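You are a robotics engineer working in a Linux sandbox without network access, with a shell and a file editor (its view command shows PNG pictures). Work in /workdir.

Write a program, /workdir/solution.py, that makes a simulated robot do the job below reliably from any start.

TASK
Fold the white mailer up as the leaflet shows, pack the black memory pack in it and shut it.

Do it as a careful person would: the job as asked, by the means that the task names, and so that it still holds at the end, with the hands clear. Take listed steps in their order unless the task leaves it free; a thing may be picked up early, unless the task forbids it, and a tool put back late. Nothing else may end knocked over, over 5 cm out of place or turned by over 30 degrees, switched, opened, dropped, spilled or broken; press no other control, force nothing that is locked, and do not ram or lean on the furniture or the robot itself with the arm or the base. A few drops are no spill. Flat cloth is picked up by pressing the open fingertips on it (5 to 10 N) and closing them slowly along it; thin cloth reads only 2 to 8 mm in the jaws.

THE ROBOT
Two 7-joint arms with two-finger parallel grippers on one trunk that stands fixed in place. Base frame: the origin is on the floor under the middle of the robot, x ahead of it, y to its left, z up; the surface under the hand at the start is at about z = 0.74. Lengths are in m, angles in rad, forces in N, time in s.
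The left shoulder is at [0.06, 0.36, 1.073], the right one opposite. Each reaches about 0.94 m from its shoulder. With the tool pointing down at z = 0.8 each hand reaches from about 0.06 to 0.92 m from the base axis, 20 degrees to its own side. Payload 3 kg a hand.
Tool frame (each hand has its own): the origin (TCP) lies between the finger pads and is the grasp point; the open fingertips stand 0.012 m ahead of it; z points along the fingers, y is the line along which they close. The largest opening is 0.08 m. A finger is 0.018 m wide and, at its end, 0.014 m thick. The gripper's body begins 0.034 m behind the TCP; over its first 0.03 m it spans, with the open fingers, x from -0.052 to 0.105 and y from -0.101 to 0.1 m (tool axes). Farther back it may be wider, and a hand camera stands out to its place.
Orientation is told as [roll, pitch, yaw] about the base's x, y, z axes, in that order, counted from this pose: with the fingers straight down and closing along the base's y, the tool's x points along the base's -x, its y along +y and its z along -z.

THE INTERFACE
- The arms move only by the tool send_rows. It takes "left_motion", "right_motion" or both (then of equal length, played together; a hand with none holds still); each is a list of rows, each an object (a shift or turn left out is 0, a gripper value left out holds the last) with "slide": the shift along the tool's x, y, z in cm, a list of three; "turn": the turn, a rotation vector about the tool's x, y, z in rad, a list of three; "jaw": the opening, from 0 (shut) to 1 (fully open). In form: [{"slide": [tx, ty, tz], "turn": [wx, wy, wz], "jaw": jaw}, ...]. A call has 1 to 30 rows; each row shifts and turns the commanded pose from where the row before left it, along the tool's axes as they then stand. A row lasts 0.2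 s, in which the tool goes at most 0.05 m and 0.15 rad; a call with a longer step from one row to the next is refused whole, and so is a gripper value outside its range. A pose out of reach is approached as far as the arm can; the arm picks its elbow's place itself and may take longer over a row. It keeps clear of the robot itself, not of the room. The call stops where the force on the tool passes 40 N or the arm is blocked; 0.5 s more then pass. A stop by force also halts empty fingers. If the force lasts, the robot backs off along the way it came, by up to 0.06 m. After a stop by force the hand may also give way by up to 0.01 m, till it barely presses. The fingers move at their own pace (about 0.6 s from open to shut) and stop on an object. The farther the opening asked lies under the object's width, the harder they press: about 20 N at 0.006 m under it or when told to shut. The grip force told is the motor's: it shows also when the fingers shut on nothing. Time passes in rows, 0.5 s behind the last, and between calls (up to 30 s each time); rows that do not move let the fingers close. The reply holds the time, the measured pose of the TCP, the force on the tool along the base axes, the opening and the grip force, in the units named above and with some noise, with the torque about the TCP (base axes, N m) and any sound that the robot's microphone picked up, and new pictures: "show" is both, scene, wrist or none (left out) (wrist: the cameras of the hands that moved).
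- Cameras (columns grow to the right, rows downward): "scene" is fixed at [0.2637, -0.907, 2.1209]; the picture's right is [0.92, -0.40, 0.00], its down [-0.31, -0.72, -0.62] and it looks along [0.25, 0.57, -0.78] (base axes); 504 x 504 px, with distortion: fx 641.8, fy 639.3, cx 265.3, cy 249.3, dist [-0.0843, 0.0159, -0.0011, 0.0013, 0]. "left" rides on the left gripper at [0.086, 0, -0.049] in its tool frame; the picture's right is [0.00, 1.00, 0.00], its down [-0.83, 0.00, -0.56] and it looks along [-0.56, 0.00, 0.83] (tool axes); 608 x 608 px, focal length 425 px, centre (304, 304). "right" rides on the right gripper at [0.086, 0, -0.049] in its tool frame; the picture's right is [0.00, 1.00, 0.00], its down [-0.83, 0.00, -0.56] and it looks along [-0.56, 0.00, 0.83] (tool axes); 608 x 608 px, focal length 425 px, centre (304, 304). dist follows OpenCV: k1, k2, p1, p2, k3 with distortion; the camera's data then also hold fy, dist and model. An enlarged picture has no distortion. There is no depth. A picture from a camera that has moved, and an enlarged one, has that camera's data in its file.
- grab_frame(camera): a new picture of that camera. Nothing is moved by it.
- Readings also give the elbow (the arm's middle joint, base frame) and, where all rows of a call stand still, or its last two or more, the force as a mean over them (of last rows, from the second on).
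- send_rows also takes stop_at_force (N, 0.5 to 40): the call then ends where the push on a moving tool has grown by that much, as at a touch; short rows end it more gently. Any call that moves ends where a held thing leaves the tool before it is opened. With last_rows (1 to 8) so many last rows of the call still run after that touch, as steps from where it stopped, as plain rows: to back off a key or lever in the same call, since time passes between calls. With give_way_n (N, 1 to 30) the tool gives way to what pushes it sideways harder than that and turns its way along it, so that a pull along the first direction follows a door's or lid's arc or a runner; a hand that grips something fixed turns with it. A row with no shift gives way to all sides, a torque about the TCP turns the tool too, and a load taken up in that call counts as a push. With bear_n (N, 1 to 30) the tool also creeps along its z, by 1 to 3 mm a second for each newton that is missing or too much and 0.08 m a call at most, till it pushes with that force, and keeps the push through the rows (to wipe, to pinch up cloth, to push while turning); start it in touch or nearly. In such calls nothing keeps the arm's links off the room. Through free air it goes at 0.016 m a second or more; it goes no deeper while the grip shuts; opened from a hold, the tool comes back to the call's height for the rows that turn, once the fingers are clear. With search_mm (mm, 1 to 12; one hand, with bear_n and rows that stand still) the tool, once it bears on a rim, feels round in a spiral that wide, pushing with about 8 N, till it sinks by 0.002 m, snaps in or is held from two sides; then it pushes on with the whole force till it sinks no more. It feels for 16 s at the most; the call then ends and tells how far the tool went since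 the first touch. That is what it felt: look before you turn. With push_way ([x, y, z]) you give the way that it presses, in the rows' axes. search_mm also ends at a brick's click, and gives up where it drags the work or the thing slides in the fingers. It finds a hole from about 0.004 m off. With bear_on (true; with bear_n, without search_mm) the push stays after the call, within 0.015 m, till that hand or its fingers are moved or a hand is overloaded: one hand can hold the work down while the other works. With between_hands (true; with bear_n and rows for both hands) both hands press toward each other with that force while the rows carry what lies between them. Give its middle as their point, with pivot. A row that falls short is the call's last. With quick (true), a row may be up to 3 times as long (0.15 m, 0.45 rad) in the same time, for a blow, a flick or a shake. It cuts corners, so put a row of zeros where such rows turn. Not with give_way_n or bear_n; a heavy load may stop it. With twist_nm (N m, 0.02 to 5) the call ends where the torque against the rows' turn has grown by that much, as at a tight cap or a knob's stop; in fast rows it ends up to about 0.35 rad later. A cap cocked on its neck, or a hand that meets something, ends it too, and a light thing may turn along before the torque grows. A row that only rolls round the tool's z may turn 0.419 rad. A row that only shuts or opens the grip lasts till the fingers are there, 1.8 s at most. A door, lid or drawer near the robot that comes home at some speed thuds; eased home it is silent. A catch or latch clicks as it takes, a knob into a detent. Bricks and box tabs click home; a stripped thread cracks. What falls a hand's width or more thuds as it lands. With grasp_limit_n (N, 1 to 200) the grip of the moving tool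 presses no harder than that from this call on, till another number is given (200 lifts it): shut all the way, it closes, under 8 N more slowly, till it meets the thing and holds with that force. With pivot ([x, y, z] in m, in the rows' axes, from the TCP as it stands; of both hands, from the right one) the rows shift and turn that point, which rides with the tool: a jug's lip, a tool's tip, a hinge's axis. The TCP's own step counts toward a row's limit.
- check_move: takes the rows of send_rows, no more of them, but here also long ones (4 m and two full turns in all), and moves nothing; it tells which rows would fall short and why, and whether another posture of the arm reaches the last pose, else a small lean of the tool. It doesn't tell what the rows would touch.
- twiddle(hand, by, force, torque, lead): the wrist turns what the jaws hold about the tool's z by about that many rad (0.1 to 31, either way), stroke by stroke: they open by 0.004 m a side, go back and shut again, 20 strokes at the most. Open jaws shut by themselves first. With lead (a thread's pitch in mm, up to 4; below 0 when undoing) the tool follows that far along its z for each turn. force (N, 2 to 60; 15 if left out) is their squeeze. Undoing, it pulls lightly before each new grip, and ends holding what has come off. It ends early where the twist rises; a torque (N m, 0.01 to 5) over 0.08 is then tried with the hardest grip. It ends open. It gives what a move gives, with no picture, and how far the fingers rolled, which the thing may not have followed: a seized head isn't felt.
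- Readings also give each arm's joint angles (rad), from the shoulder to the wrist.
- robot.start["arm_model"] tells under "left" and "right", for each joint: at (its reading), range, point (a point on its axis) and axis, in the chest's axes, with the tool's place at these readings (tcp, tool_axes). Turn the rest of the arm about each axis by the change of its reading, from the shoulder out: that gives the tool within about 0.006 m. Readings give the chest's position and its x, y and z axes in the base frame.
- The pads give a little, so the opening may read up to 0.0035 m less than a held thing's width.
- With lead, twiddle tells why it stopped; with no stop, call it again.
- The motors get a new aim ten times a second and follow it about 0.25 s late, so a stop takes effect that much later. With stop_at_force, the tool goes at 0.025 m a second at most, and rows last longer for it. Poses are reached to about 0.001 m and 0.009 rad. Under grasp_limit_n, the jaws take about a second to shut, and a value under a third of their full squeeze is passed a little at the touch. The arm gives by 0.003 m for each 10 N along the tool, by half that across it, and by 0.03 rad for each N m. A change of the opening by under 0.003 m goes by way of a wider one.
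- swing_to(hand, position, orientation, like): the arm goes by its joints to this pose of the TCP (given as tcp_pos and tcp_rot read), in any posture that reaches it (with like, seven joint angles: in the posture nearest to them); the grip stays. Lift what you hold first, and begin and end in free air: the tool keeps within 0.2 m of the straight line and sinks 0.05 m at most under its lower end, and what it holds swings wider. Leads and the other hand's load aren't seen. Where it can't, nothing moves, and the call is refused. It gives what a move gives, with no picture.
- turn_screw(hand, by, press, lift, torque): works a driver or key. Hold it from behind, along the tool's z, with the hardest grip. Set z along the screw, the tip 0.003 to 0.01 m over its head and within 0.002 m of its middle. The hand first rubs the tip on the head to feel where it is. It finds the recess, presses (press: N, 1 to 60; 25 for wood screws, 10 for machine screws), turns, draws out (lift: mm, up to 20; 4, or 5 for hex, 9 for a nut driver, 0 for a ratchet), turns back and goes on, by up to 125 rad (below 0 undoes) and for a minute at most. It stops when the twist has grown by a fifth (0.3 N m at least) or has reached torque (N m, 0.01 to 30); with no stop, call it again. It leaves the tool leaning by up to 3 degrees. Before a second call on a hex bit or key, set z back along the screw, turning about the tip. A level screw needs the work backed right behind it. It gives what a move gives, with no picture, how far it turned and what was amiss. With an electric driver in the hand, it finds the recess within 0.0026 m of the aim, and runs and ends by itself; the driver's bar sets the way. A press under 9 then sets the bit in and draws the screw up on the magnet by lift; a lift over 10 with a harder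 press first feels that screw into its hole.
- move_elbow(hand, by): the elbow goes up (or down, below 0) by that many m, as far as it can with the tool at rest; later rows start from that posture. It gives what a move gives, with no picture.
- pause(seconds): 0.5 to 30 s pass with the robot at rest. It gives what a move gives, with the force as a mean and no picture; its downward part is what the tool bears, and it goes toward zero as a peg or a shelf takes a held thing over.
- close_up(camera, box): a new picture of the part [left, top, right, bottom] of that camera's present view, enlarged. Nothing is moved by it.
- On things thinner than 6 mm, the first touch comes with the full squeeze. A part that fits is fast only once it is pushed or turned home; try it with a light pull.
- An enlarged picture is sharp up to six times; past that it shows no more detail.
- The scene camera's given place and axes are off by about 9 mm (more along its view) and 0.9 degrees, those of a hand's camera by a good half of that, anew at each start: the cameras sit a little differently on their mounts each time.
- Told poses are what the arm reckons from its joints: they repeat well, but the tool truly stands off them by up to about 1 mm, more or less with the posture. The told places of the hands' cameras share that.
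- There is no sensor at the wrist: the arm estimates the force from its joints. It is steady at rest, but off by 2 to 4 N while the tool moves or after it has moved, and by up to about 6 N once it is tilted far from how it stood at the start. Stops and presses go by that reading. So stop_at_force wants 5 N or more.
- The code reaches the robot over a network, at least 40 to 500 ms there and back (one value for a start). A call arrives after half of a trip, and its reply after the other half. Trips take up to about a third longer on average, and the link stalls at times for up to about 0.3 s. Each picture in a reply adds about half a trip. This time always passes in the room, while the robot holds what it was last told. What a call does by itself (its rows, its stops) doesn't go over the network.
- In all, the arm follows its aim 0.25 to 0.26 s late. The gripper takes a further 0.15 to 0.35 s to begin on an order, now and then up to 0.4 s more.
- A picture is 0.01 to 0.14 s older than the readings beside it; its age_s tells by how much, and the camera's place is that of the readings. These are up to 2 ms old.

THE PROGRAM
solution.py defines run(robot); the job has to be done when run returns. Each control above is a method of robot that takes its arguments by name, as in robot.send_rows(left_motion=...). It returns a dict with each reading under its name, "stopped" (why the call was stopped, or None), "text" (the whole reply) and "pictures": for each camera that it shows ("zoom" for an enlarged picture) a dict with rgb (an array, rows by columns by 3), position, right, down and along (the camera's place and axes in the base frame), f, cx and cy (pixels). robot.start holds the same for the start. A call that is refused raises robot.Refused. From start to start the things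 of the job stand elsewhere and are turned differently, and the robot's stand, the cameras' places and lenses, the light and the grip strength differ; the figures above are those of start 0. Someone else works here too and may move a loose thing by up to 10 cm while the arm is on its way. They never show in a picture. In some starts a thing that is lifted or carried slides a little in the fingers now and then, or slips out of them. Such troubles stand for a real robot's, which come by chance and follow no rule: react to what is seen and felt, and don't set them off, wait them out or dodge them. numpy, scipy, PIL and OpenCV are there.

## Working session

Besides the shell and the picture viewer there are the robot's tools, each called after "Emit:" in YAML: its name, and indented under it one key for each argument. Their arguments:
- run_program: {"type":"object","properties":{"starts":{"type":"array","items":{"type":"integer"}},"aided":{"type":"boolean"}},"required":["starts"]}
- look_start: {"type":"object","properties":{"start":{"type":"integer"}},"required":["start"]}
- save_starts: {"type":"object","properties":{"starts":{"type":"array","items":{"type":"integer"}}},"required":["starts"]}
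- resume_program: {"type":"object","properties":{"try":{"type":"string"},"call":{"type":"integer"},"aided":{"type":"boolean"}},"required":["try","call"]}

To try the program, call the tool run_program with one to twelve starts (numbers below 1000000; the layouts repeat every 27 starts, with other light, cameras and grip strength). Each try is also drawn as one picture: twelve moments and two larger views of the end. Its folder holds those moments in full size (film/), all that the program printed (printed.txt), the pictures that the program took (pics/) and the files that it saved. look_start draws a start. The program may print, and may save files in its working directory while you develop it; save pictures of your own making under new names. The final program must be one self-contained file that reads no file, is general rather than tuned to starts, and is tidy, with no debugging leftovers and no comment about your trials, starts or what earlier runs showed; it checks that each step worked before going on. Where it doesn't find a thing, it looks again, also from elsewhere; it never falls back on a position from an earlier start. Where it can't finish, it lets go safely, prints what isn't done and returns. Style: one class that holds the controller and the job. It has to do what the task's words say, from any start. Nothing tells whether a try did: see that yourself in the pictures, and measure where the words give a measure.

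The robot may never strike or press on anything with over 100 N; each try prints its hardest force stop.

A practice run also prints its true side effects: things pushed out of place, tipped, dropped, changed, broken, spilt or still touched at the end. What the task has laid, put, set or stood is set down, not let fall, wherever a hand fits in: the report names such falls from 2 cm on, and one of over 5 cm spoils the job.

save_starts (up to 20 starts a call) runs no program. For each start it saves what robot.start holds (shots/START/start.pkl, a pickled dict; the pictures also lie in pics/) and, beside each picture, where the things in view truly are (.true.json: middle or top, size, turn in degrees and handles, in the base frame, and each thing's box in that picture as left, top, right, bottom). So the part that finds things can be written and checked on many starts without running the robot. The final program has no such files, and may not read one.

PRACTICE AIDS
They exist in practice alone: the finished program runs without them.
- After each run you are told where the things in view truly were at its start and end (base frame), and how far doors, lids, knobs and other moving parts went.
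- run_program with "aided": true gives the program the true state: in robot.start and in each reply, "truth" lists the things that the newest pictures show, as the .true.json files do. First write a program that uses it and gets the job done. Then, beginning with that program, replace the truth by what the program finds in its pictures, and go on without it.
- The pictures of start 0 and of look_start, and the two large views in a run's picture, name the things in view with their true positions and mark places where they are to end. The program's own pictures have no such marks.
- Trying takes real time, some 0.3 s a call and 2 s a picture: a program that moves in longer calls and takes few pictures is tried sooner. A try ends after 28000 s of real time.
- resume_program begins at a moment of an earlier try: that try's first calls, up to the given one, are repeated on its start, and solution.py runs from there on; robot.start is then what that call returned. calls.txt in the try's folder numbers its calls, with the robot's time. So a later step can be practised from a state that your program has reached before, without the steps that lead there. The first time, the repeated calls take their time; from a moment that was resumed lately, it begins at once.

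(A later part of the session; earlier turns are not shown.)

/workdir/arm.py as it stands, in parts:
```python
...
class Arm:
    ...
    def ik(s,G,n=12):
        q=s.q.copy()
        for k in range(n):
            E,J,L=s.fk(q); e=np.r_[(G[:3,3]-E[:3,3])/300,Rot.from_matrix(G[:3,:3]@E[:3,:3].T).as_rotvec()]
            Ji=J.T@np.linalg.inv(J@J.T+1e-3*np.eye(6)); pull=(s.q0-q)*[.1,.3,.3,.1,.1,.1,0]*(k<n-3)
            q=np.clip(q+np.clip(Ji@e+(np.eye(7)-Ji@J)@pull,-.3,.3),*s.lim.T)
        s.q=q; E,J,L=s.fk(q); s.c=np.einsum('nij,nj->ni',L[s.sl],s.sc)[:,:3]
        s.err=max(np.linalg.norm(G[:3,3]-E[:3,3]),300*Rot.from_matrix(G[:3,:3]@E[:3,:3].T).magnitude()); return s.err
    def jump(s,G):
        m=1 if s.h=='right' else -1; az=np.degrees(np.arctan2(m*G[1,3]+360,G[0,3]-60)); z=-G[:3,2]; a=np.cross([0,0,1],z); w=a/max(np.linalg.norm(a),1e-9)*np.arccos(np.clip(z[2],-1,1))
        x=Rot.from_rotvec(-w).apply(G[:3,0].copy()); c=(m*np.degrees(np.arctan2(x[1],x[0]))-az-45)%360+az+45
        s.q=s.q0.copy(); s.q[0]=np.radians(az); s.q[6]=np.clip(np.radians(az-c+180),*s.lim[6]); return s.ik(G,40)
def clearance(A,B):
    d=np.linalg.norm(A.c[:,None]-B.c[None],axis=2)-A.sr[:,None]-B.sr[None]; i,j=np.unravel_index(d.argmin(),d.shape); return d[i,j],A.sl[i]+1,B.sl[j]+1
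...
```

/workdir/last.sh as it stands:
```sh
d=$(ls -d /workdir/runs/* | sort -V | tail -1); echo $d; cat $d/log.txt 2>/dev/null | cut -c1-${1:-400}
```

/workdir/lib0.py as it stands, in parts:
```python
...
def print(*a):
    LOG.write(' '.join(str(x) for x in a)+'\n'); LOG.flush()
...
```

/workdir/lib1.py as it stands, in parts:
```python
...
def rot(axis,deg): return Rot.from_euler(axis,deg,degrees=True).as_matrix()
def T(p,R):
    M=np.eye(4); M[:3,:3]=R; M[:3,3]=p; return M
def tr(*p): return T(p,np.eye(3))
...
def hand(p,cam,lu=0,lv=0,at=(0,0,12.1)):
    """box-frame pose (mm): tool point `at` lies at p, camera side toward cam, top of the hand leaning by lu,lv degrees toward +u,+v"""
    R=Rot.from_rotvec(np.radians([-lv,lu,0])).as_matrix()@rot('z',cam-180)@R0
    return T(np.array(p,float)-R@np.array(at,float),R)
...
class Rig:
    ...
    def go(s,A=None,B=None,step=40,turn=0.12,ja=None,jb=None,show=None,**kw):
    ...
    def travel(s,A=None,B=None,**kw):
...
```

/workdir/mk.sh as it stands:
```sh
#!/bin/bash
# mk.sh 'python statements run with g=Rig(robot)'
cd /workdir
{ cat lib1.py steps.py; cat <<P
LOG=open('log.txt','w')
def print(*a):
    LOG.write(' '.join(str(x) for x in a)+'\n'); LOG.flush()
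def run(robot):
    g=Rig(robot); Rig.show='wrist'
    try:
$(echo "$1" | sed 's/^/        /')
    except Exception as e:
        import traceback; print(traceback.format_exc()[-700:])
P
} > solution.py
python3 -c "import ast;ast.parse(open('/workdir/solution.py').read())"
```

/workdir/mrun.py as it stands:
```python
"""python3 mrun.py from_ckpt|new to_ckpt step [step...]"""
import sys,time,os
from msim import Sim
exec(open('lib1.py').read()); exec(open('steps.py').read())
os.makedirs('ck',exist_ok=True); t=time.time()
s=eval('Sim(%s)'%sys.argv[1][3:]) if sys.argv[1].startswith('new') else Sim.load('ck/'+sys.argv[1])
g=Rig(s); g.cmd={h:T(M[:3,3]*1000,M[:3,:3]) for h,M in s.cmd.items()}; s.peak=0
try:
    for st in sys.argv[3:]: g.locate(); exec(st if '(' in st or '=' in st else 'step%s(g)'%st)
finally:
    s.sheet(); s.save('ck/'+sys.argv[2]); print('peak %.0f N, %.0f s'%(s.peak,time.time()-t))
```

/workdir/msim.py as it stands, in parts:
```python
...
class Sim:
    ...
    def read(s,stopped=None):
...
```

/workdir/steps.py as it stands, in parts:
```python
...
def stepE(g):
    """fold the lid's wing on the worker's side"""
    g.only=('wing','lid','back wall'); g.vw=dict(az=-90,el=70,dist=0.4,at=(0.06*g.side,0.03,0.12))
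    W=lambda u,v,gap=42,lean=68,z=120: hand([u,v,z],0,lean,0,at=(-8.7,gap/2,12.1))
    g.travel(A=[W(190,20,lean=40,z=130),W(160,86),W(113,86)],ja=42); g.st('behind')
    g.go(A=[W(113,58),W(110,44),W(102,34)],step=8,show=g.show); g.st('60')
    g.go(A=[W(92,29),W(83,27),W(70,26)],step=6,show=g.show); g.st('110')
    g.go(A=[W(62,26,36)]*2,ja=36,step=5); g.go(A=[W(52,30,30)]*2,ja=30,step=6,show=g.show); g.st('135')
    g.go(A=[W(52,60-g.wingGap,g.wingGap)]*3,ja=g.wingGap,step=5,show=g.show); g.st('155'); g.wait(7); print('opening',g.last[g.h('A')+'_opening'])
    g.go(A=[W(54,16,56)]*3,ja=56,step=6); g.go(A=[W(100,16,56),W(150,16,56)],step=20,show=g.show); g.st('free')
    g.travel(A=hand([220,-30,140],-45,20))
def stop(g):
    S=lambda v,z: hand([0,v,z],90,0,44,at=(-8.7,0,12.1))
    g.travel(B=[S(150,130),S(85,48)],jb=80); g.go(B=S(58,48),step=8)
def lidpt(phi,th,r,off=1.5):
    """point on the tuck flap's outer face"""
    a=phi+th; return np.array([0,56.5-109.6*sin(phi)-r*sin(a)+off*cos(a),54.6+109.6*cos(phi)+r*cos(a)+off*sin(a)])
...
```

Emit:
resume_program:
  try: "033_start26"
  call: 164
  aided: true

```text
start 26: the program ran to its end; ended at 551 s after 50 calls; force stops 0; side effects: none; picture: runs/034_start26/film.png
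truly, at the start (base frame, m): white mailer middle [0.594, -0.12, 0.741], turned -178.0 degrees; black memory pack middle [0.563, 0.139, 0.753], turned 50.0 degrees; white mailer inside top [0.594, -0.124, 0.743], turned -178.0 degrees; microswitch middle [0.545, 0.227, 0.745], turned -97.0 degrees; white mailer right back ear middle [0.482, -0.206, 0.741], turned to 0.0 degrees (shut 90.0, open 0.0); microswitch middle [0.596, 0.227, 0.745], turned -93.0 degrees; white mailer right lid wing middle [0.499, -0.289, 0.741], turned to 0.0 degrees (shut 90.0, open 0.0); microswitch middle [0.544, 0.296, 0.745], turned -86.0 degrees; white mailer back wall middle [0.597, -0.203, 0.741], turned to -0.0 degrees (shut 90.0, open 0.0); white mailer lid middle [0.6, -0.284, 0.741], turned to -0.0 degrees (shut 90.0, open 0.0); white mailer right outer wall middle [0.474, -0.124, 0.741], turned to -0.0 degrees (shut 90.0, open 0.0); microswitch middle [0.596, 0.296, 0.745], turned -81.0 degrees; steel stick middle [0.663, 0.286, 0.784], turned -90.0 degrees; white mailer right wall top middle [0.444, -0.126, 0.741], turned to -0.0 degrees (shut 90.0, open 0.0); white dust washer middle [0.663, 0.212, 0.746], turned 90.0 degrees; white mailer right inner wall middle [0.415, -0.127, 0.741], turned to -0.0 degrees (shut 90.0, open 0.0)
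truly, at the end (base frame, m): white mailer middle [0.572, -0.191, 0.741], turned 0.0 degrees; black memory pack middle [0.571, -0.185, 0.756], turned 90.0 degrees; white mailer inside top [0.572, -0.187, 0.743], turned 0.0 degrees; white mailer left lid wing middle [0.49, -0.154, 0.851], turned to 91.1 degrees (shut 90.0, open 0.0); white mailer left wall top middle [0.481, -0.191, 0.794], turned to 91.1 degrees (shut 90.0, open 0.0); white mailer front wall middle [0.572, -0.247, 0.768], turned to 90.2 degrees (shut 90.0, open 0.0); white mailer left front ear middle [0.482, -0.223, 0.767], turned to 89.5 degrees (shut 90.0, open 0.0); white mailer lid middle [0.571, -0.134, 0.849], turned to -1.3 degrees (shut 90.0, open 0.0); white mailer left inner wall middle [0.485, -0.191, 0.768], turned to 88.2 degrees (shut 90.0, open 0.0); white mailer tuck flap middle [0.571, -0.134, 0.927], turned to 0.7 degrees (shut 90.0, open 0.0); white mailer left outer wall middle [0.478, -0.191, 0.768], turned to 89.5 degrees (shut 90.0, open 0.0); white mailer right lid wing middle [0.659, -0.152, 0.851], turned to 73.0 degrees (shut 90.0, open 0.0); white mailer back wall middle [0.571, -0.134, 0.768], turned to 90.9 degrees (shut 90.0, open 0.0); white mailer right wall top middle [0.662, -0.19, 0.794], turned to 91.9 degrees (shut 90.0, open 0.0); white mailer right front ear middle [0.662, -0.222, 0.767], turned to 89.5 degrees (shut 90.0, open 0.0); white mailer right inner wall middle [0.658, -0.19, 0.768], turned to 87.3 degrees (shut 90.0, open 0.0)
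truly, parts that move: white mailer right back ear turns from 90 (shut) to 0 (open) degrees: 0 at the start, -39.2 to 143.9 on the way, 89.5 at the end; white mailer right lid wing turns from 90 (shut) to 0 (open) degrees: 0 at the start, 0 to 157.8 on the way, 73 at the end; white mailer back wall turns from 90 (shut) to 0 (open) degrees: -0 at the start, -0 to 151.1 on the way, 90.9 at the end; white mailer lid turns from 90 (shut) to 0 (open) degrees: -0 at the start, -4.5 to 13 on the way, -1.3 at the end; white mailer right outer wall turns from 90 (shut) to 0 (open) degrees: -0 at the start, -0 to 90.5 on the way, 89.5 at the end; white mailer right wall top turns from 90 (shut) to 0 (open) degrees: -0 at the start, -0 to 98.9 on the way, 91.9 at the end; white mailer right inner wall turns from 90 (shut) to 0 (open) degrees: -0 at the start, -0 to 107 on the way, 87.3 at the end; white mailer front wall turns from 90 (shut) to 0 (open) degrees: 85.6 at the start, 85.5 to 91.4 on the way, 90.2 at the end
```

```bash
cd /workdir; ./last.sh 260
```

```text
/workdir/runs/034_start26
opening 0.0518 25.1
[8] 439s set A[ 0. -9. 15.] F[ 1. -0.  1.] B[-240.  -60.  130.] F[-1. -1. -1.] box d[0. 0.] 0.0 tilt 0 | bw 86 fw 90 lbe 89 lfe 90 liw 88 low 89 lwt 91 rbe 89 rfe 90 riw 87 row 89 rwt 92
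{'name': 'black memory pack', 'centre': [0.573, -0.193, 0.756], 'size': [0.088, 0.052, 0.026], 'yaw': 0.0, 'tilt': 0, 'foot_top_z': [0.743, 0.769]}
[17] 463s behind A[118. 106. 112.] F[ 2. -2. -1.] B[-10. -58.  34.] F[-1. -4. 12.] box d[-0. -2.] 0.0 tilt 0 | bw 86
[18] 466s 60 A[107.  55. 112.] F[ 1.  2. -2.] B[-10. -58.  34.] F[-1. -5. 13.] box d[-0. -2.] 0.0 tilt 2 | bw 92 llw 48
[19] 469s 110 A[ 75.  47. 112.] F[ 3. -1. -0.] B[-11. -57.  34.] F[-1. -1. 10.] box d[-0. -1.] 0.0 tilt 1 | llw 118 l 2
[21] 473s 135 A[ 56.  45. 112.] F[-0. -2. -1.] B[-11. -57.  34.] F[-1.  1. 10.] box d[ 1. -1.] 0.0 tilt 0 | llw 140 l -4
[22] 475s 155 A[ 56.  53. 113.] F[-1. -3.  1.] B[-11. -57.  34.] F[-2. -0. 11.] box d[ 1. -1.] 0.0 tilt 0 | llw 157 l -4
opening 0.0157
[25] 488s free A[154.  44. 113.] F[-0.  0. -0.] B[-10. -57.  34.] F[-0. -1. 10.] box d[-0. -1.] 0.0 tilt 0 | bw 91 llw 91
[35] 511s behind A[116. 107. 112.] F[ 0. -3. -4.] B[-11. -57.  35.] F[-1. -0.  9.] box d[0. 0.] 0.0 tilt 0 | bw 91
[36] 514s 60 A[106.  56. 111.] F[ 2. -0. -4.] B[-10. -57.  35.] F[-4. -4. 10.] box d[ 1. -0.] 0.0 tilt 2 | llw 91 l 6 rlw 49
[37] 516s 110 A[ 74.  47. 111.] F[ 3. -3. -2.] B[-10. -56.  35.] F[-0.  0.  7.] box d[0. 1.] 1.0 tilt 1 | llw 91 l 2 rlw 118
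[39] 520s 135 A[ 55.  45. 112.] F[ 1. -6. -3.] B[-10. -56.  35.] F[-2.  1.  8.] box d[0. 1.] 1.0 tilt 0 | llw 91 l -3 rlw 138
[40] 522s 155 A[ 55.  53. 112.] F[ 1. -5. -3.] B[-10. -56.  35.] F[-3. -0. 10.] box d[0. 1.] 1.0 tilt 0 | llw 91 l -3 rlw 158
opening 0.0157
[43] 535s free A[153.  45. 113.] F[-1. -4. -4.] B[-10. -56.  35.] F[-3. -2.  9.] box d[0. 1.] 1.0 tilt 0 | llw 91 l -1 rlw 73
[46] 544s turned A[ -35. -223.  141.] F[-2.  0.  0.] B[-11. -57.  35.] F[-1.  2. -1.] box d[0. 0.] 0.0 tilt 0 | bw 91 fw 90 lfe 90 liw 88 llw 91 low 90 lwt 91 l -1 rbe 90 rfe 90 riw 87 row 90 rwt 92
[50] 550s end A[ -35. -223.  140.] F[-2. -1. -1.] B[-51. -72. 136.] F[ 0.  1. -0.] box d[ 0. -1.] 0.0 tilt 0 | bw 91 fw 90 lfe 90 liw 88 llw 91 low 90 lwt 91 l -1 rfe 90 riw 87 rlw 73 rwt 92
```

```bash
cd /workdir; python3 - <<'E'
s=open('steps.py').read()
s=s.replace("g.go(A=[W(54,16,56)]*3,ja=56,step=6); g.go(A=[W(100,16,56),W(150,16,56)],step=20,show=g.show)","g.go(A=[W(56,12,56)]*4,ja=56,step=8); g.go(A=[W(58,-2,78)]*3,ja=78,step=8); g.go(A=[W(100,-2,78),W(150,-2,78)],step=20,show=g.show)")
open('steps.py','w').write(s)
E
tail -1 runs/034_start26/calls.txt
./mk.sh "Rig.show='both'; g.look('scene'); g.locate(); g.travel(B=[hand([-150,-60,250],180),hand([-150,220,270],135)]); stepT(g); Rig.show='wrist'; stepG(g); g.travel(A=hand([0,-200,200],180),B=hand([0,250,200],135)); g.look('scene'); g.only=('',); g.st('end')"
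```

```text
214 550.3 s grab_frame
```

Emit:
resume_program:
  try: "034_start26"
  call: 214
  aided: true

```text
start 26: the program ran to its end; ended at 566 s after 6 calls; force stops 0; side effects: none; picture: runs/035_start26/film.png
truly, at the start (base frame, m): white mailer middle [0.594, -0.12, 0.741], turned -178.0 degrees; black memory pack middle [0.563, 0.139, 0.753], turned 50.0 degrees; white mailer inside top [0.594, -0.124, 0.743], turned -178.0 degrees; microswitch middle [0.545, 0.227, 0.745], turned -97.0 degrees; white mailer right back ear middle [0.482, -0.206, 0.741], turned to 0.0 degrees (shut 90.0, open 0.0); microswitch middle [0.596, 0.227, 0.745], turned -93.0 degrees; white mailer right lid wing middle [0.499, -0.289, 0.741], turned to 0.0 degrees (shut 90.0, open 0.0); microswitch middle [0.544, 0.296, 0.745], turned -86.0 degrees; white mailer back wall middle [0.597, -0.203, 0.741], turned to -0.0 degrees (shut 90.0, open 0.0); white mailer lid middle [0.6, -0.284, 0.741], turned to -0.0 degrees (shut 90.0, open 0.0); white mailer right outer wall middle [0.474, -0.124, 0.741], turned to -0.0 degrees (shut 90.0, open 0.0); microswitch middle [0.596, 0.296, 0.745], turned -81.0 degrees; steel stick middle [0.663, 0.286, 0.784], turned -90.0 degrees; white mailer right wall top middle [0.444, -0.126, 0.741], turned to -0.0 degrees (shut 90.0, open 0.0); white dust washer middle [0.663, 0.212, 0.746], turned 90.0 degrees; white mailer right inner wall middle [0.415, -0.127, 0.741], turned to -0.0 degrees (shut 90.0, open 0.0)
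truly, at the end (base frame, m): white mailer middle [0.571, -0.192, 0.741], turned 0.0 degrees; black memory pack middle [0.571, -0.187, 0.756], turned 90.0 degrees; white mailer inside top [0.571, -0.188, 0.743], turned 0.0 degrees; white mailer back wall middle [0.572, -0.136, 0.768], turned to 90.9 degrees (shut 90.0, open 0.0); white mailer tuck flap middle [0.572, -0.136, 0.927], turned to 0.7 degrees (shut 90.0, open 0.0); white mailer lid middle [0.572, -0.136, 0.849], turned to -1.2 degrees (shut 90.0, open 0.0); white mailer right back ear middle [0.662, -0.161, 0.766], turned to 89.5 degrees (shut 90.0, open 0.0); white mailer left lid wing middle [0.49, -0.155, 0.851], turned to 91.1 degrees (shut 90.0, open 0.0); white mailer right lid wing middle [0.659, -0.155, 0.851], turned to 73.1 degrees (shut 90.0, open 0.0); white mailer right inner wall middle [0.658, -0.192, 0.768], turned to 87.3 degrees (shut 90.0, open 0.0); white mailer right wall top middle [0.662, -0.192, 0.794], turned to 91.9 degrees (shut 90.0, open 0.0); white mailer left inner wall middle [0.485, -0.192, 0.768], turned to 88.2 degrees (shut 90.0, open 0.0); white mailer left wall top middle [0.481, -0.192, 0.794], turned to 91.1 degrees (shut 90.0, open 0.0); white mailer right outer wall middle [0.665, -0.192, 0.768], turned to 89.5 degrees (shut 90.0, open 0.0); white mailer left outer wall middle [0.478, -0.192, 0.768], turned to 89.5 degrees (shut 90.0, open 0.0); white mailer front wall middle [0.571, -0.249, 0.768], turned to 90.2 degrees (shut 90.0, open 0.0)
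truly, parts that move: white mailer right back ear turns from 90 (shut) to 0 (open) degrees: 0 at the start, 0 to 89.5 on the way, 89.5 at the end; white mailer right lid wing turns from 90 (shut) to 0 (open) degrees: 0 at the start, 0 to 73.1 on the way, 73.1 at the end; white mailer back wall turns from 90 (shut) to 0 (open) degrees: -0 at the start, -0 to 91.5 on the way, 90.9 at the end; white mailer lid turns from 90 (shut) to 0 (open) degrees: -0 at the start, -4.5 to 6.3 on the way, -1.2 at the end; white mailer right outer wall turns from 90 (shut) to 0 (open) degrees: -0 at the start, -0 to 89.5 on the way, 89.5 at the end; white mailer right wall top turns from 90 (shut) to 0 (open) degrees: -0 at the start, -0 to 92.2 on the way, 91.9 at the end; white mailer right inner wall turns from 90 (shut) to 0 (open) degrees: -0 at the start, -0 to 87.3 on the way, 87.3 at the end; white mailer left wall top turns from 90 (shut) to 0 (open) degrees: 91.2 at the start, 91.1 to 91.2 on the way, 91.1 at the end
```

```bash
cd /workdir; ./last.sh 260
```

```text
/workdir/runs/035_start26
   [6] right hand out of reach, approached as far as the arm can: row 4 (row 4: the arm would meet the other arm; short by 0.016 m and 0.0 rad)
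[6] 566s FAIL A[  1.  35. 198.] F[-2.  1.  1.] B[ 0. 64. 43.] F[-0.  0.  0.] box d[-1. -1.] 0.0 tilt 0 | bw 91 llw 91 l -1
                                                                                ~~~~~^^^
  File "solution.py", line 241, in stepT
    g.travel(A=[tr(*(-Z*70))@M],ja=80); stop(g); g.go(A=M,step=20); g.grip('A',0,5); g.st('pinch')
                                                 ~~~~^^^^^^^^^^^^^
  File "solution.py", line 82, in go
    if 'out of reach' in r['text'] or (r['stopped'] and 'stop_at_force' not in kw and 'left the tool' not in r['stopped']): s.st('FAIL'); raise RuntimeError('fell short')
                                                                                                                                          ^^^^^^^^^^^^^^^^^^^^^^^^^^^^^^^^
RuntimeError: fell short
```

```bash
cd /workdir; cat > scan.py <<'E'
import arm,numpy as np
exec(open('lib1.py').read()); exec(open('steps.py').read())
def W(box,side,M): return box@np.diag([side,1,1,1.])@M@np.diag([1,side,1,1.])
def test(x,y,yaw,side,stop,camG,u=0):
    box=T([x,y,740],rot('z',yaw)); A=arm.Arm('right' if side>0 else 'left'); B=arm.Arm('left' if side>0 else 'right')
    e=B.jump(W(box,side,stop)); sg=1 if camG==0 else -1; out=[]
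    P=[hand([u,44,184],camG,0,-36),hand([u,40,174],camG,0,-60),hand([u,44,163],camG,0,-90),hand(lidpt(0,52,31,8)+[u,0,16],camG,0,-34,at=(0,sg*32,12.1)),hand(lidpt(22,94,35)+[u,0,0],camG,0,-26,at=(0,sg*32,12.1)),hand([u,-60,55],camG,0,-10)]
    for i,M in enumerate(P):
        e=max(e,A.jump(W(box,side,M)) if i==0 else A.ik(W(box,side,M),30)); out.append(round(arm.clearance(A,B)[0]))
    return out,round(e),round(min((A.q-A.lim[:,0]).min(),(A.lim[:,1]-A.q).min(),(B.q-B.lim[:,0]).min(),(B.lim[:,1]-B.q).min()),2)
S1=hand([0,58,48],90,0,44,at=(-8.7,0,12.1)); S2=hand([0,58,48],-90,0,68,at=(8.7,0,12.1))
for x,y in((570,-190),(470,-60),(620,-200),(470,-200),(620,-60)):
  for yaw,side,n in((0,1,1),(20,1,1),(35,1,1),(-20,1,1),(-35,1,1),(180,-1,2),(-160,-1,2),(160,-1,2)):
    print(x,y,yaw,n,test(x,y,yaw,side,S1 if n==1 else S2,180),test(x,y,yaw,side,S1 if n==1 else S2,0))
E
python3 scan.py
```

```text
570 -190 0 1 ([24, 65, 74, 24, 34, 45], 0, np.float64(0.72)) ([24, 78, 76, 24, 34, 45], 189, np.float64(0.36))
570 -190 20 1 ([98, 96, 74, 104, 85, 45], 0, np.float64(0.28)) ([99, 96, 75, 104, 85, 45], 143, np.float64(0.08))
570 -190 35 1 ([98, 96, 74, 104, 85, 45], 0, np.float64(0.1)) ([100, 96, 75, 105, 86, 45], 110, np.float64(0.0))
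570 -190 -20 1 ([30, 70, 74, 30, 39, 45], 0, np.float64(0.62)) ([30, 86, 76, 30, 39, 45], 214, np.float64(0.62))
570 -190 -35 1 ([30, 69, 74, 30, 39, 45], 0, np.float64(0.55)) ([30, 88, 76, 30, 39, 45], 217, np.float64(0.55))
570 -190 180 2 ([77, 82, 75, 77, 61, 46], 0, np.float64(0.94)) ([77, 82, 75, 77, 61, 46], 142, np.float64(0.94))
570 -190 -160 2 ([77, 82, 54, 62, 61, 46], 81, np.float64(0.89)) ([77, 82, 54, 62, 61, 46], 81, np.float64(0.89))
570 -190 160 2 ([77, 82, 75, 91, 61, 46], 0, np.float64(0.71)) ([77, 82, 75, 91, 61, 46], 100, np.float64(0.71))
470 -60 0 1 ([0, 45, 74, -2, 14, 45], 0, np.float64(0.53)) ([0, 55, 76, -2, 14, 45], 226, np.float64(0.53))
470 -60 20 1 ([98, 105, 75, 104, 91, 50], 24, np.float64(0.0)) ([98, 105, 79, 104, 91, 50], 196, np.float64(0.0))
470 -60 35 1 ([100, 130, 89, 101, 97, 73], 76, np.float64(0.0)) ([101, 131, 93, 101, 97, 73], 158, np.float64(0.0))
470 -60 -20 1 ([4, 48, 74, 2, 17, 45], 0, np.float64(0.45)) ([4, 65, 76, 2, 17, 45], 236, np.float64(0.45))
470 -60 -35 1 ([6, 49, 74, 1, 19, 45], 0, np.float64(0.4)) ([6, 74, 76, 1, 19, 45], 233, np.float64(0.4))
470 -60 180 2 ([77, 82, 75, 93, 61, 46], 0, np.float64(0.65)) ([77, 82, 75, 93, 61, 46], 204, np.float64(0.65))
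470 -60 -160 2 ([77, 82, 75, 78, 61, 46], 0, np.float64(0.66)) ([77, 82, 75, 78, 61, 46], 196, np.float64(0.66))
470 -60 160 2 ([101, 89, 60, 123, 90, 35], 83, np.float64(0.0)) ([101, 89, 62, 123, 90, 35], 182, np.float64(0.0))
620 -200 0 1 ([38, 77, 74, 39, 46, 45], 0, np.float64(0.82)) ([38, 88, 75, 39, 46, 45], 164, np.float64(0.38))
620 -200 20 1 ([98, 96, 74, 104, 85, 45], 0, np.float64(0.41)) ([99, 96, 75, 104, 85, 45], 117, np.float64(0.09))
620 -200 35 1 ([98, 96, 74, 104, 85, 45], 0, np.float64(0.21)) ([100, 96, 75, 105, 86, 45], 89, np.float64(0.0))
620 -200 -20 1 ([40, 78, 74, 41, 48, 45], 0, np.float64(0.68)) ([40, 92, 76, 41, 48, 45], 194, np.float64(0.68))
620 -200 -35 1 ([40, 79, 74, 41, 48, 45], 0, np.float64(0.43)) ([40, 94, 76, 41, 48, 45], 197, np.float64(0.43))
620 -200 180 2 ([77, 82, 75, 78, 61, 46], 0, np.float64(0.81)) ([77, 82, 75, 78, 61, 46], 121, np.float64(0.81))
620 -200 -160 2 ([77, 82, 82, 64, 61, 46], 125, np.float64(0.77)) ([77, 82, 83, 64, 61, 46], 125, np.float64(0.77))
620 -200 160 2 ([77, 82, 75, 90, 61, 46], 0, np.float64(0.72)) ([77, 82, 75, 90, 61, 46], 58, np.float64(0.72))
470 -200 0 1 ([98, 96, 74, 104, 85, 45], 0, np.float64(0.4)) ([98, 96, 77, 104, 85, 45], 233, np.float64(0.21))
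470 -200 20 1 ([98, 96, 74, 104, 85, 45], 0, np.float64(0.04)) ([99, 96, 76, 104, 86, 45], 192, np.float64(0.0))
470 -200 35 1 ([98, 101, 74, 104, 89, 48], 14, np.float64(0.0)) ([102, 102, 77, 105, 91, 48], 152, np.float64(0.0))
470 -200 -20 1 ([17, 59, 74, 17, 28, 45], 0, np.float64(0.33)) ([17, 78, 77, 17, 28, 45], 256, np.float64(0.33))
470 -200 -35 1 ([20, 61, 74, 20, 31, 45], 0, np.float64(0.29)) ([20, 85, 77, 20, 31, 45], 265, np.float64(0.29))
470 -200 180 2 ([77, 82, 75, 76, 61, 46], 0, np.float64(0.66)) ([77, 82, 92, 76, 61, 46], 68, np.float64(0.66))
470 -200 -160 2 ([77, 82, 54, 63, 61, 46], 136, np.float64(0.8)) ([77, 82, 54, 63, 61, 46], 136, np.float64(0.91))
470 -200 160 2 ([77, 82, 75, 83, 61, 46], 0, np.float64(0.44)) ([77, 82, 75, 83, 61, 46], 150, np.float64(0.44))
620 -60 0 1 ([16, 58, 74, 16, 28, 45], 0, np.float64(1.0)) ([16, 65, 75, 16, 28, 45], 164, np.float64(0.67))
620 -60 20 1 ([98, 96, 74, 104, 85, 45], 0, np.float64(0.39)) ([98, 96, 75, 104, 85, 45], 117, np.float64(0.34))
620 -60 35 1 ([98, 96, 74, 104, 85, 45], 0, np.float64(0.07)) ([98, 96, 74, 104, 85, 45], 82, np.float64(0.07))
620 -60 -20 1 ([20, 61, 74, 20, 30, 45], 0, np.float64(0.87)) ([20, 71, 75, 20, 30, 45], 180, np.float64(0.87))
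620 -60 -35 1 ([19, 60, 65, 18, 29, 45], 84, np.float64(0.73)) ([19, 60, 65, 18, 29, 45], 84, np.float64(0.73))
620 -60 180 2 ([77, 82, 75, 91, 61, 46], 0, np.float64(0.95)) ([77, 82, 75, 91, 61, 46], 150, np.float64(0.91))
620 -60 -160 2 ([77, 82, 88, 82, 61, 46], 67, np.float64(0.77)) ([77, 82, 88, 82, 61, 46], 67, np.float64(0.77))
620 -60 160 2 ([77, 82, 75, 99, 61, 46], 0, np.float64(0.18)) ([77, 82, 76, 99, 61, 46], 102, np.float64(0.18))
```

```bash
cd /workdir; python3 - <<'E'
s=open('steps.py').read()
s=s.replace("""    S=lambda v,z: hand([0,v,z],90,0,44,at=(-8.7,0,12.1))
    g.travel(B=[S(150,130),S(85,48)],jb=80); g.go(B=S(58,48),step=8)""","""    S=lambda v,z,lean=66: hand([0,v,z],-90,0,lean,at=(8.7,0,12.1))
    g.travel(B=[S(190,130,30),S(150,80),S(85,48)],jb=80); g.go(B=S(58,48),step=8)""")
s=s.replace("g.travel(A=[tr(*(-Z*70))@M],ja=80); stop(g);","stop(g); g.travel(A=[tr(*(-Z*70))@M],ja=80);")
open('steps.py','w').write(s)
E
python3 mrun.py w180 g "g.side=-1" "s.fing=1" "stepT(g);stepG(g)" 2>&1 | sed 's/bw.rf-*1,* *//g' | grep -v "touch: $" | cut -c1-200 | head -40
./mk.sh "Rig.show=None; g.look('scene'); g.locate(); g.travel(A=hand([0,-300,160],180)); pinch(g,-10,5,34); shift(g,570,-190,-90); g.locate('scene'); down(g,5); stepE(g); g.look('A'); g.st('wing'); g.travel(A=hand([300,0,160],-135)); down(g,-5); shift(g,570,-190,-180); unpinch(g,hand([-50,-200,200],-135)); g.side=-1; g.look('scene'); g.locate(); g.only=('',); g.st('ready')
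Rig.show='both'; stepT(g); Rig.show='wrist'; stepG(g); g.travel(A=hand([0,-200,200],180),B=hand([0,250,200],180)); g.look('scene'); g.only=('',); g.st('end')"
```

```text
   [6] MODEL touch: lf-1/tf, lf1/tf, 
[6] 17s pinch A[  0.  43. 184.] F[-0. -2.  1.] B[ 0. 62. 40.] F[ 0.  2. -1.] box d[-0.  1.] 0.0 tilt 1.8 | bw 88 llw 92 rlw 92 tf 34
   [7] MODEL touch: lf1/tf, lf-1/tf, ~rcam/tf 6, ~rcam/l 3
[7] 20s folded A[  0.  48. 164.] F[-0. -3. -6.] B[ 0. 62. 40.] F[0. 4. 2.] box d[ 0.  -2.9] 0.0 tilt 0.0 | bw 85 llw 92 rlw 92 tf 93
   [8] MODEL touch: lf1/tf, lf-1/tf, ~lbody/tf 1
   [9] MODEL touch: lf-1/tf, ~lbody/tf 0
[10] 28s free A[ -0.   4. 179.] F[-0.  0.  0.] B[ 0. 62. 40.] F[0. 1. 0.] box d[-0.   1.1] 0.0 tilt 0.0 | bw 91 llw 92 rlw 92 tf 53
   [12] MODEL touch: lf1/tf
[12] 35s tucked A[  0.  -6. 117.] F[-0. -7.  6.] B[ 0. 63. 40.] F[0. 3. 0.] box d[-0.   1.2] 0.0 tilt 0.0 | bw 90 llw 92 l 49 rlw 92 tf 105
   [13] MODEL touch: lf1/tf
   [14] MODEL touch: lf1/tf
   [15] MODEL touch: lf1/tf
[15] 37s jaws A[  0. -16. 111.] F[-0. -6.  5.] B[ 0. 63. 40.] F[0. 3. 0.] box d[-0.   1.2] 0.0 tilt 0.0 | bw 90 llw 92 l 50 rlw 92 tf 110
   [16] MODEL touch: lf1/tf
   [17] MODEL touch: lf1/tf
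   [18] MODEL touch: lf1/tf, lf-1/l
[18] 41s 55 A[  0. -26. 102.] F[-0. -6.  4.] B[ 0. 63. 40.] F[0. 3. 0.] box d[-0.   1.3] 0.0 tilt 0.0 | bw 90 llw 92 l 54 rlw 92 tf 111
   [19] MODEL touch: lf-1/l, lf1/tf
[19] 42s 63 A[ -0. -32.  90.] F[-0. -6.  4.] B[ 0. 63. 40.] F[0. 3. 0.] box d[-0.   2.1] 0.0 tilt 0.0 | bw 91 llw 92 l 60 rlw 92 tf 111
   [20] MODEL touch: lf-1/l, lf1/tf
[20] 44s 73 A[ -0. -37.  74.] F[-0. -6.  4.] B[ 0. 63. 40.] F[0. 3. 0.] box d[-0.   2.3] 0.0 tilt 0.0 | bw 91 llw 92 l 70 rlw 92 tf 109
   [21] MODEL touch: lf-1/l, lf1/tf
   [22] MODEL touch: lf-1/l
[22] 47s 75 A[  0. -57.  72.] F[0. 2. 3.] B[ 0. 62. 40.] F[0. 1. 0.] box d[-0.   1.4] 0.0 tilt 0.0 | bw 91 llw 92 l 75 rlw 92 tf 97
   [23] MODEL touch: lf-1/l
[23] 49s shut A[  0. -60.  48.] F[0. 1. 3.] B[ 0. 62. 40.] F[0. 1. 0.] box d[-0.   1.3] 0.0 tilt 0.0 | bw 91 llw 92 l 91 rlw 92 tf 88
   [24] MODEL touch: lf-1/l
[25] 59s free A[ -0. -60. 106.] F[-0.  0.  0.] B[  0. 112.  90.] F[-0.  0.  0.] box d[-0.   1.3] 0.0 tilt 0.0 | bw 91 llw 92 l 91 rlw 92 tf 88
[26] 62s end A[ -0. -60. 106.] F[-0.  0.  0.] B[  0. 112.  90.] F[-0.  0.  0.] box d[-0.   1.3] 0.0 tilt 0.0 | bw 91 llw 92 l 91 rlw 92 tf 88
peak 36 N, 26 s
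```

Emit:
resume_program:
  try: "034_start26"
  call: 214
  aided: true

```text
start 26: the program ran to its end; ended at 703 s after 54 calls; force stops 0; side effects: none; picture: runs/036_start26/film.png
truly, at the start (base frame, m): white mailer middle [0.594, -0.12, 0.741], turned -178.0 degrees; black memory pack middle [0.563, 0.139, 0.753], turned 50.0 degrees; white mailer inside top [0.594, -0.124, 0.743], turned -178.0 degrees; microswitch middle [0.545, 0.227, 0.745], turned -97.0 degrees; white mailer right back ear middle [0.482, -0.206, 0.741], turned to 0.0 degrees (shut 90.0, open 0.0); microswitch middle [0.596, 0.227, 0.745], turned -93.0 degrees; white mailer right lid wing middle [0.499, -0.289, 0.741], turned to 0.0 degrees (shut 90.0, open 0.0); microswitch middle [0.544, 0.296, 0.745], turned -86.0 degrees; white mailer back wall middle [0.597, -0.203, 0.741], turned to -0.0 degrees (shut 90.0, open 0.0); white mailer lid middle [0.6, -0.284, 0.741], turned to -0.0 degrees (shut 90.0, open 0.0); white mailer right outer wall middle [0.474, -0.124, 0.741], turned to -0.0 degrees (shut 90.0, open 0.0); microswitch middle [0.596, 0.296, 0.745], turned -81.0 degrees; steel stick middle [0.663, 0.286, 0.784], turned -90.0 degrees; white mailer right wall top middle [0.444, -0.126, 0.741], turned to -0.0 degrees (shut 90.0, open 0.0); white dust washer middle [0.663, 0.212, 0.746], turned 90.0 degrees; white mailer right inner wall middle [0.415, -0.127, 0.741], turned to -0.0 degrees (shut 90.0, open 0.0)
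truly, at the end (base frame, m): white mailer middle [0.572, -0.188, 0.741], turned -180.0 degrees; white mailer front wall middle [0.572, -0.131, 0.768], turned to 88.9 degrees (shut 90.0, open 0.0); white mailer tuck flap middle [0.572, -0.134, 0.767], turned to 88.6 degrees (shut 90.0, open 0.0); white mailer lid middle [0.572, -0.189, 0.792], turned to 91.0 degrees (shut 90.0, open 0.0); white mailer right front ear middle [0.482, -0.157, 0.767], turned to 89.5 degrees (shut 90.0, open 0.0); white mailer left front ear middle [0.662, -0.156, 0.767], turned to 89.5 degrees (shut 90.0, open 0.0); white mailer right wall top middle [0.482, -0.189, 0.794], turned to 91.8 degrees (shut 90.0, open 0.0); white mailer left wall top middle [0.663, -0.188, 0.794], turned to 91.0 degrees (shut 90.0, open 0.0); white mailer back wall middle [0.573, -0.244, 0.768], turned to 91.4 degrees (shut 90.0, open 0.0); white mailer right lid wing middle [0.491, -0.189, 0.773], turned to 92.5 degrees (shut 90.0, open 0.0); white mailer left lid wing middle [0.654, -0.188, 0.773], turned to 91.0 degrees (shut 90.0, open 0.0); white mailer right inner wall middle [0.486, -0.189, 0.768], turned to 87.4 degrees (shut 90.0, open 0.0); white mailer left inner wall middle [0.659, -0.188, 0.768], turned to 88.2 degrees (shut 90.0, open 0.0); white mailer right outer wall middle [0.479, -0.189, 0.768], turned to 89.5 degrees (shut 90.0, open 0.0); white mailer left outer wall middle [0.666, -0.188, 0.768], turned to 89.5 degrees (shut 90.0, open 0.0); microswitch middle [0.596, 0.227, 0.745], turned -93.0 degrees
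truly, parts that move: white mailer right back ear turns from 90 (shut) to 0 (open) degrees: 0 at the start, 0 to 89.5 on the way, 89.5 at the end; white mailer right lid wing turns from 90 (shut) to 0 (open) degrees: 0 at the start, 0 to 158.4 on the way, 92.5 at the end; white mailer back wall turns from 90 (shut) to 0 (open) degrees: -0 at the start, -0 to 91.5 on the way, 91.4 at the end; white mailer lid turns from 90 (shut) to 0 (open) degrees: -0 at the start, -3.6 to 91 on the way, 91 at the end; white mailer right outer wall turns from 90 (shut) to 0 (open) degrees: -0 at the start, -0 to 89.5 on the way, 89.5 at the end; white mailer right wall top turns from 90 (shut) to 0 (open) degrees: -0 at the start, -0 to 91.9 on the way, 91.8 at the end; white mailer right inner wall turns from 90 (shut) to 0 (open) degrees: -0 at the start, -0 to 87.4 on the way, 87.4 at the end; white mailer left lid wing turns from 90 (shut) to 0 (open) degrees: 91.1 at the start, 91 to 91.1 on the way, 91 at the end
```

```bash
cd /workdir; ./last.sh 260
```

```text
/workdir/runs/036_start26
[9] 572s behind A[117. 107. 112.] F[ 1. -3. -4.] B[ -9. -56.  35.] F[-2. -2. 10.] box d[ 1. -0.] 0.0 tilt 0 | bw 91 rlw 73
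[10] 574s 60 A[106.  55. 112.] F[-1. -3. -3.] B[ -9. -56.  35.] F[-3. -2. 11.] box d[ 1. -0.] 0.0 tilt 0 | bw 91 rlw 73
[11] 577s 110 A[ 73.  47. 112.] F[ 1. -4. -2.] B[ -9. -56.  35.] F[-3. -3. 11.] box d[ 1. -0.] 0.0 tilt 0 | rlw 116
[13] 581s 135 A[ 56.  45. 113.] F[-0. -3. -3.] B[ -9. -56.  35.] F[-4. -3. 12.] box d[ 1. -0.] 0.0 tilt 0 | l -2 rlw 140
[14] 582s 155 A[ 56.  53. 112.] F[-1. -5. -1.] B[ -9. -56.  35.] F[-3. -3. 11.] box d[1. 1.] 0.0 tilt 0 | l -2 rlw 158
opening 0.0154
[18] 596s free A[153.  36. 113.] F[-1. -5. -4.] B[ -9. -56.  34.] F[-2. -1. 10.] box d[1. 1.] 0.0 tilt 0 | bw 91 rlw 93
[20] 599s wing A[220. -30. 140.] F[-1. -1. -1.] B[ -9. -56.  34.] F[ 2. -1.  8.] box d[1. 1.] 0.0 tilt 0 | bw 91 llw 91
[27] 617s ready A[  50. -200.  200.] F[-0. -0. -0.] B[ -2. 299. 161.] F[-0.  1.  1.] box d[0. 0.] 0.0 tilt 0 | bw 91 fw 90 lfe 90 liw 88 llw 91 low 90 lwt 91 rfe 90 rlw 93
[32] 633s pinch A[ -1.  44. 183.] F[-2. -3. -1.] B[ 0. 63. 41.] F[-3.  2. -2.] box d[0. 3.] 0.0 tilt 2 | bw 91 llw 91 rlw 93 tf 32
[33] 637s folded A[ -0.  48. 165.] F[-2. -1.  2.] B[ 0. 63. 41.] F[-3.  2. -6.] box d[-1.  0.] 0.0 tilt 2 | bw 91 llw 91 l -4 rlw 93 tf 92
[36] 648s free A[ -1.   3. 178.] F[ 0. -1. -3.] B[ 0. 61. 41.] F[-3. -1. -2.] box d[-1.  0.] 0.0 tilt 0 | bw 91 llw 91 rlw 93 tf 54
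[38] 656s tucked A[  1.  -4. 115.] F[ 0. -2.  3.] B[-0. 63. 41.] F[-4.  1. -2.] box d[-2.  2.] 0.0 tilt 0 | bw 91 llw 91 l 42 rlw 93 tf 110
[41] 662s jaws A[ -0. -14. 109.] F[-0. -2.  3.] B[ 0. 62. 41.] F[-4. -0. -3.] box d[-2. -1.] 0.0 tilt 0 | bw 92 llw 91 l 38 rlw 92 tf 117
   [44] stopped: stopped in row 3 (left hand): the held thing left the tool; the commanded pose is now the 
[44] 670s 55 A[ -0. -24. 101.] F[-1. -0.  1.] B[ 0. 62. 41.] F[-4. -1. -4.] box d[-2. -3.] 0.0 tilt 0 | bw 92 llw 91 l 49 rlw 92 tf 127
[45] 672s 63 A[  1. -29.  89.] F[1. 1. 2.] B[ 0. 62. 41.] F[-4.  0. -4.] box d[-3.  0.] 0.0 tilt 0 | bw 92 llw 91 l 59 rlw 92 tf 122
[46] 675s 73 A[  0. -34.  74.] F[-3.  1.  2.] B[ 0. 62. 41.] F[-4.  1. -2.] box d[-2.  2.] 0.0 tilt 0 | bw 91 llw 91 l 69 rlw 92 tf 117
[48] 679s 75 A[  0. -57.  71.] F[-0. -0. -0.] B[ 0. 62. 41.] F[-3. -0. -5.] box d[-3. -2.] 0.0 tilt 0 | bw 91 llw 91 l 75 rlw 92 tf 101
[49] 682s shut A[  1. -60.  47.] F[ 0. -1.  2.] B[ 0. 62. 41.] F[-4. -0. -3.] box d[-2. -3.] 0.0 tilt 0 | bw 91 llw 91 l 91 rlw 92 tf 89
[51] 694s free A[  0. -60. 106.] F[-0. -1. -1.] B[ -0. 112.  91.] F[-4. -1. -4.] box d[-2. -3.] 0.0 tilt 0 | bw 91 llw 91 l 91 rlw 92 tf 89
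[52] 698s end A[ -0. -60. 106.] F[-2. -1. -1.] B[ -0. 112.  91.] F[-5. -2. -4.] box d[-2. -3.] 0.0 tilt 0 | bw 91 llw 91 l 91 rlw 92 tf 89
[54] 702s end A[   0. -200.  200.] F[-2. -1.  0.] B[ -1. 250. 202.] F[-0.  1.  1.] box d[-2. -3.] 0.0 tilt 0 | bw 91 fw 89 lfe 90 liw 88 llw 91 low 90 lwt 91 l 91 rfe 90 riw 87 rlw 92 row 90 rwt 92 tf 89
```

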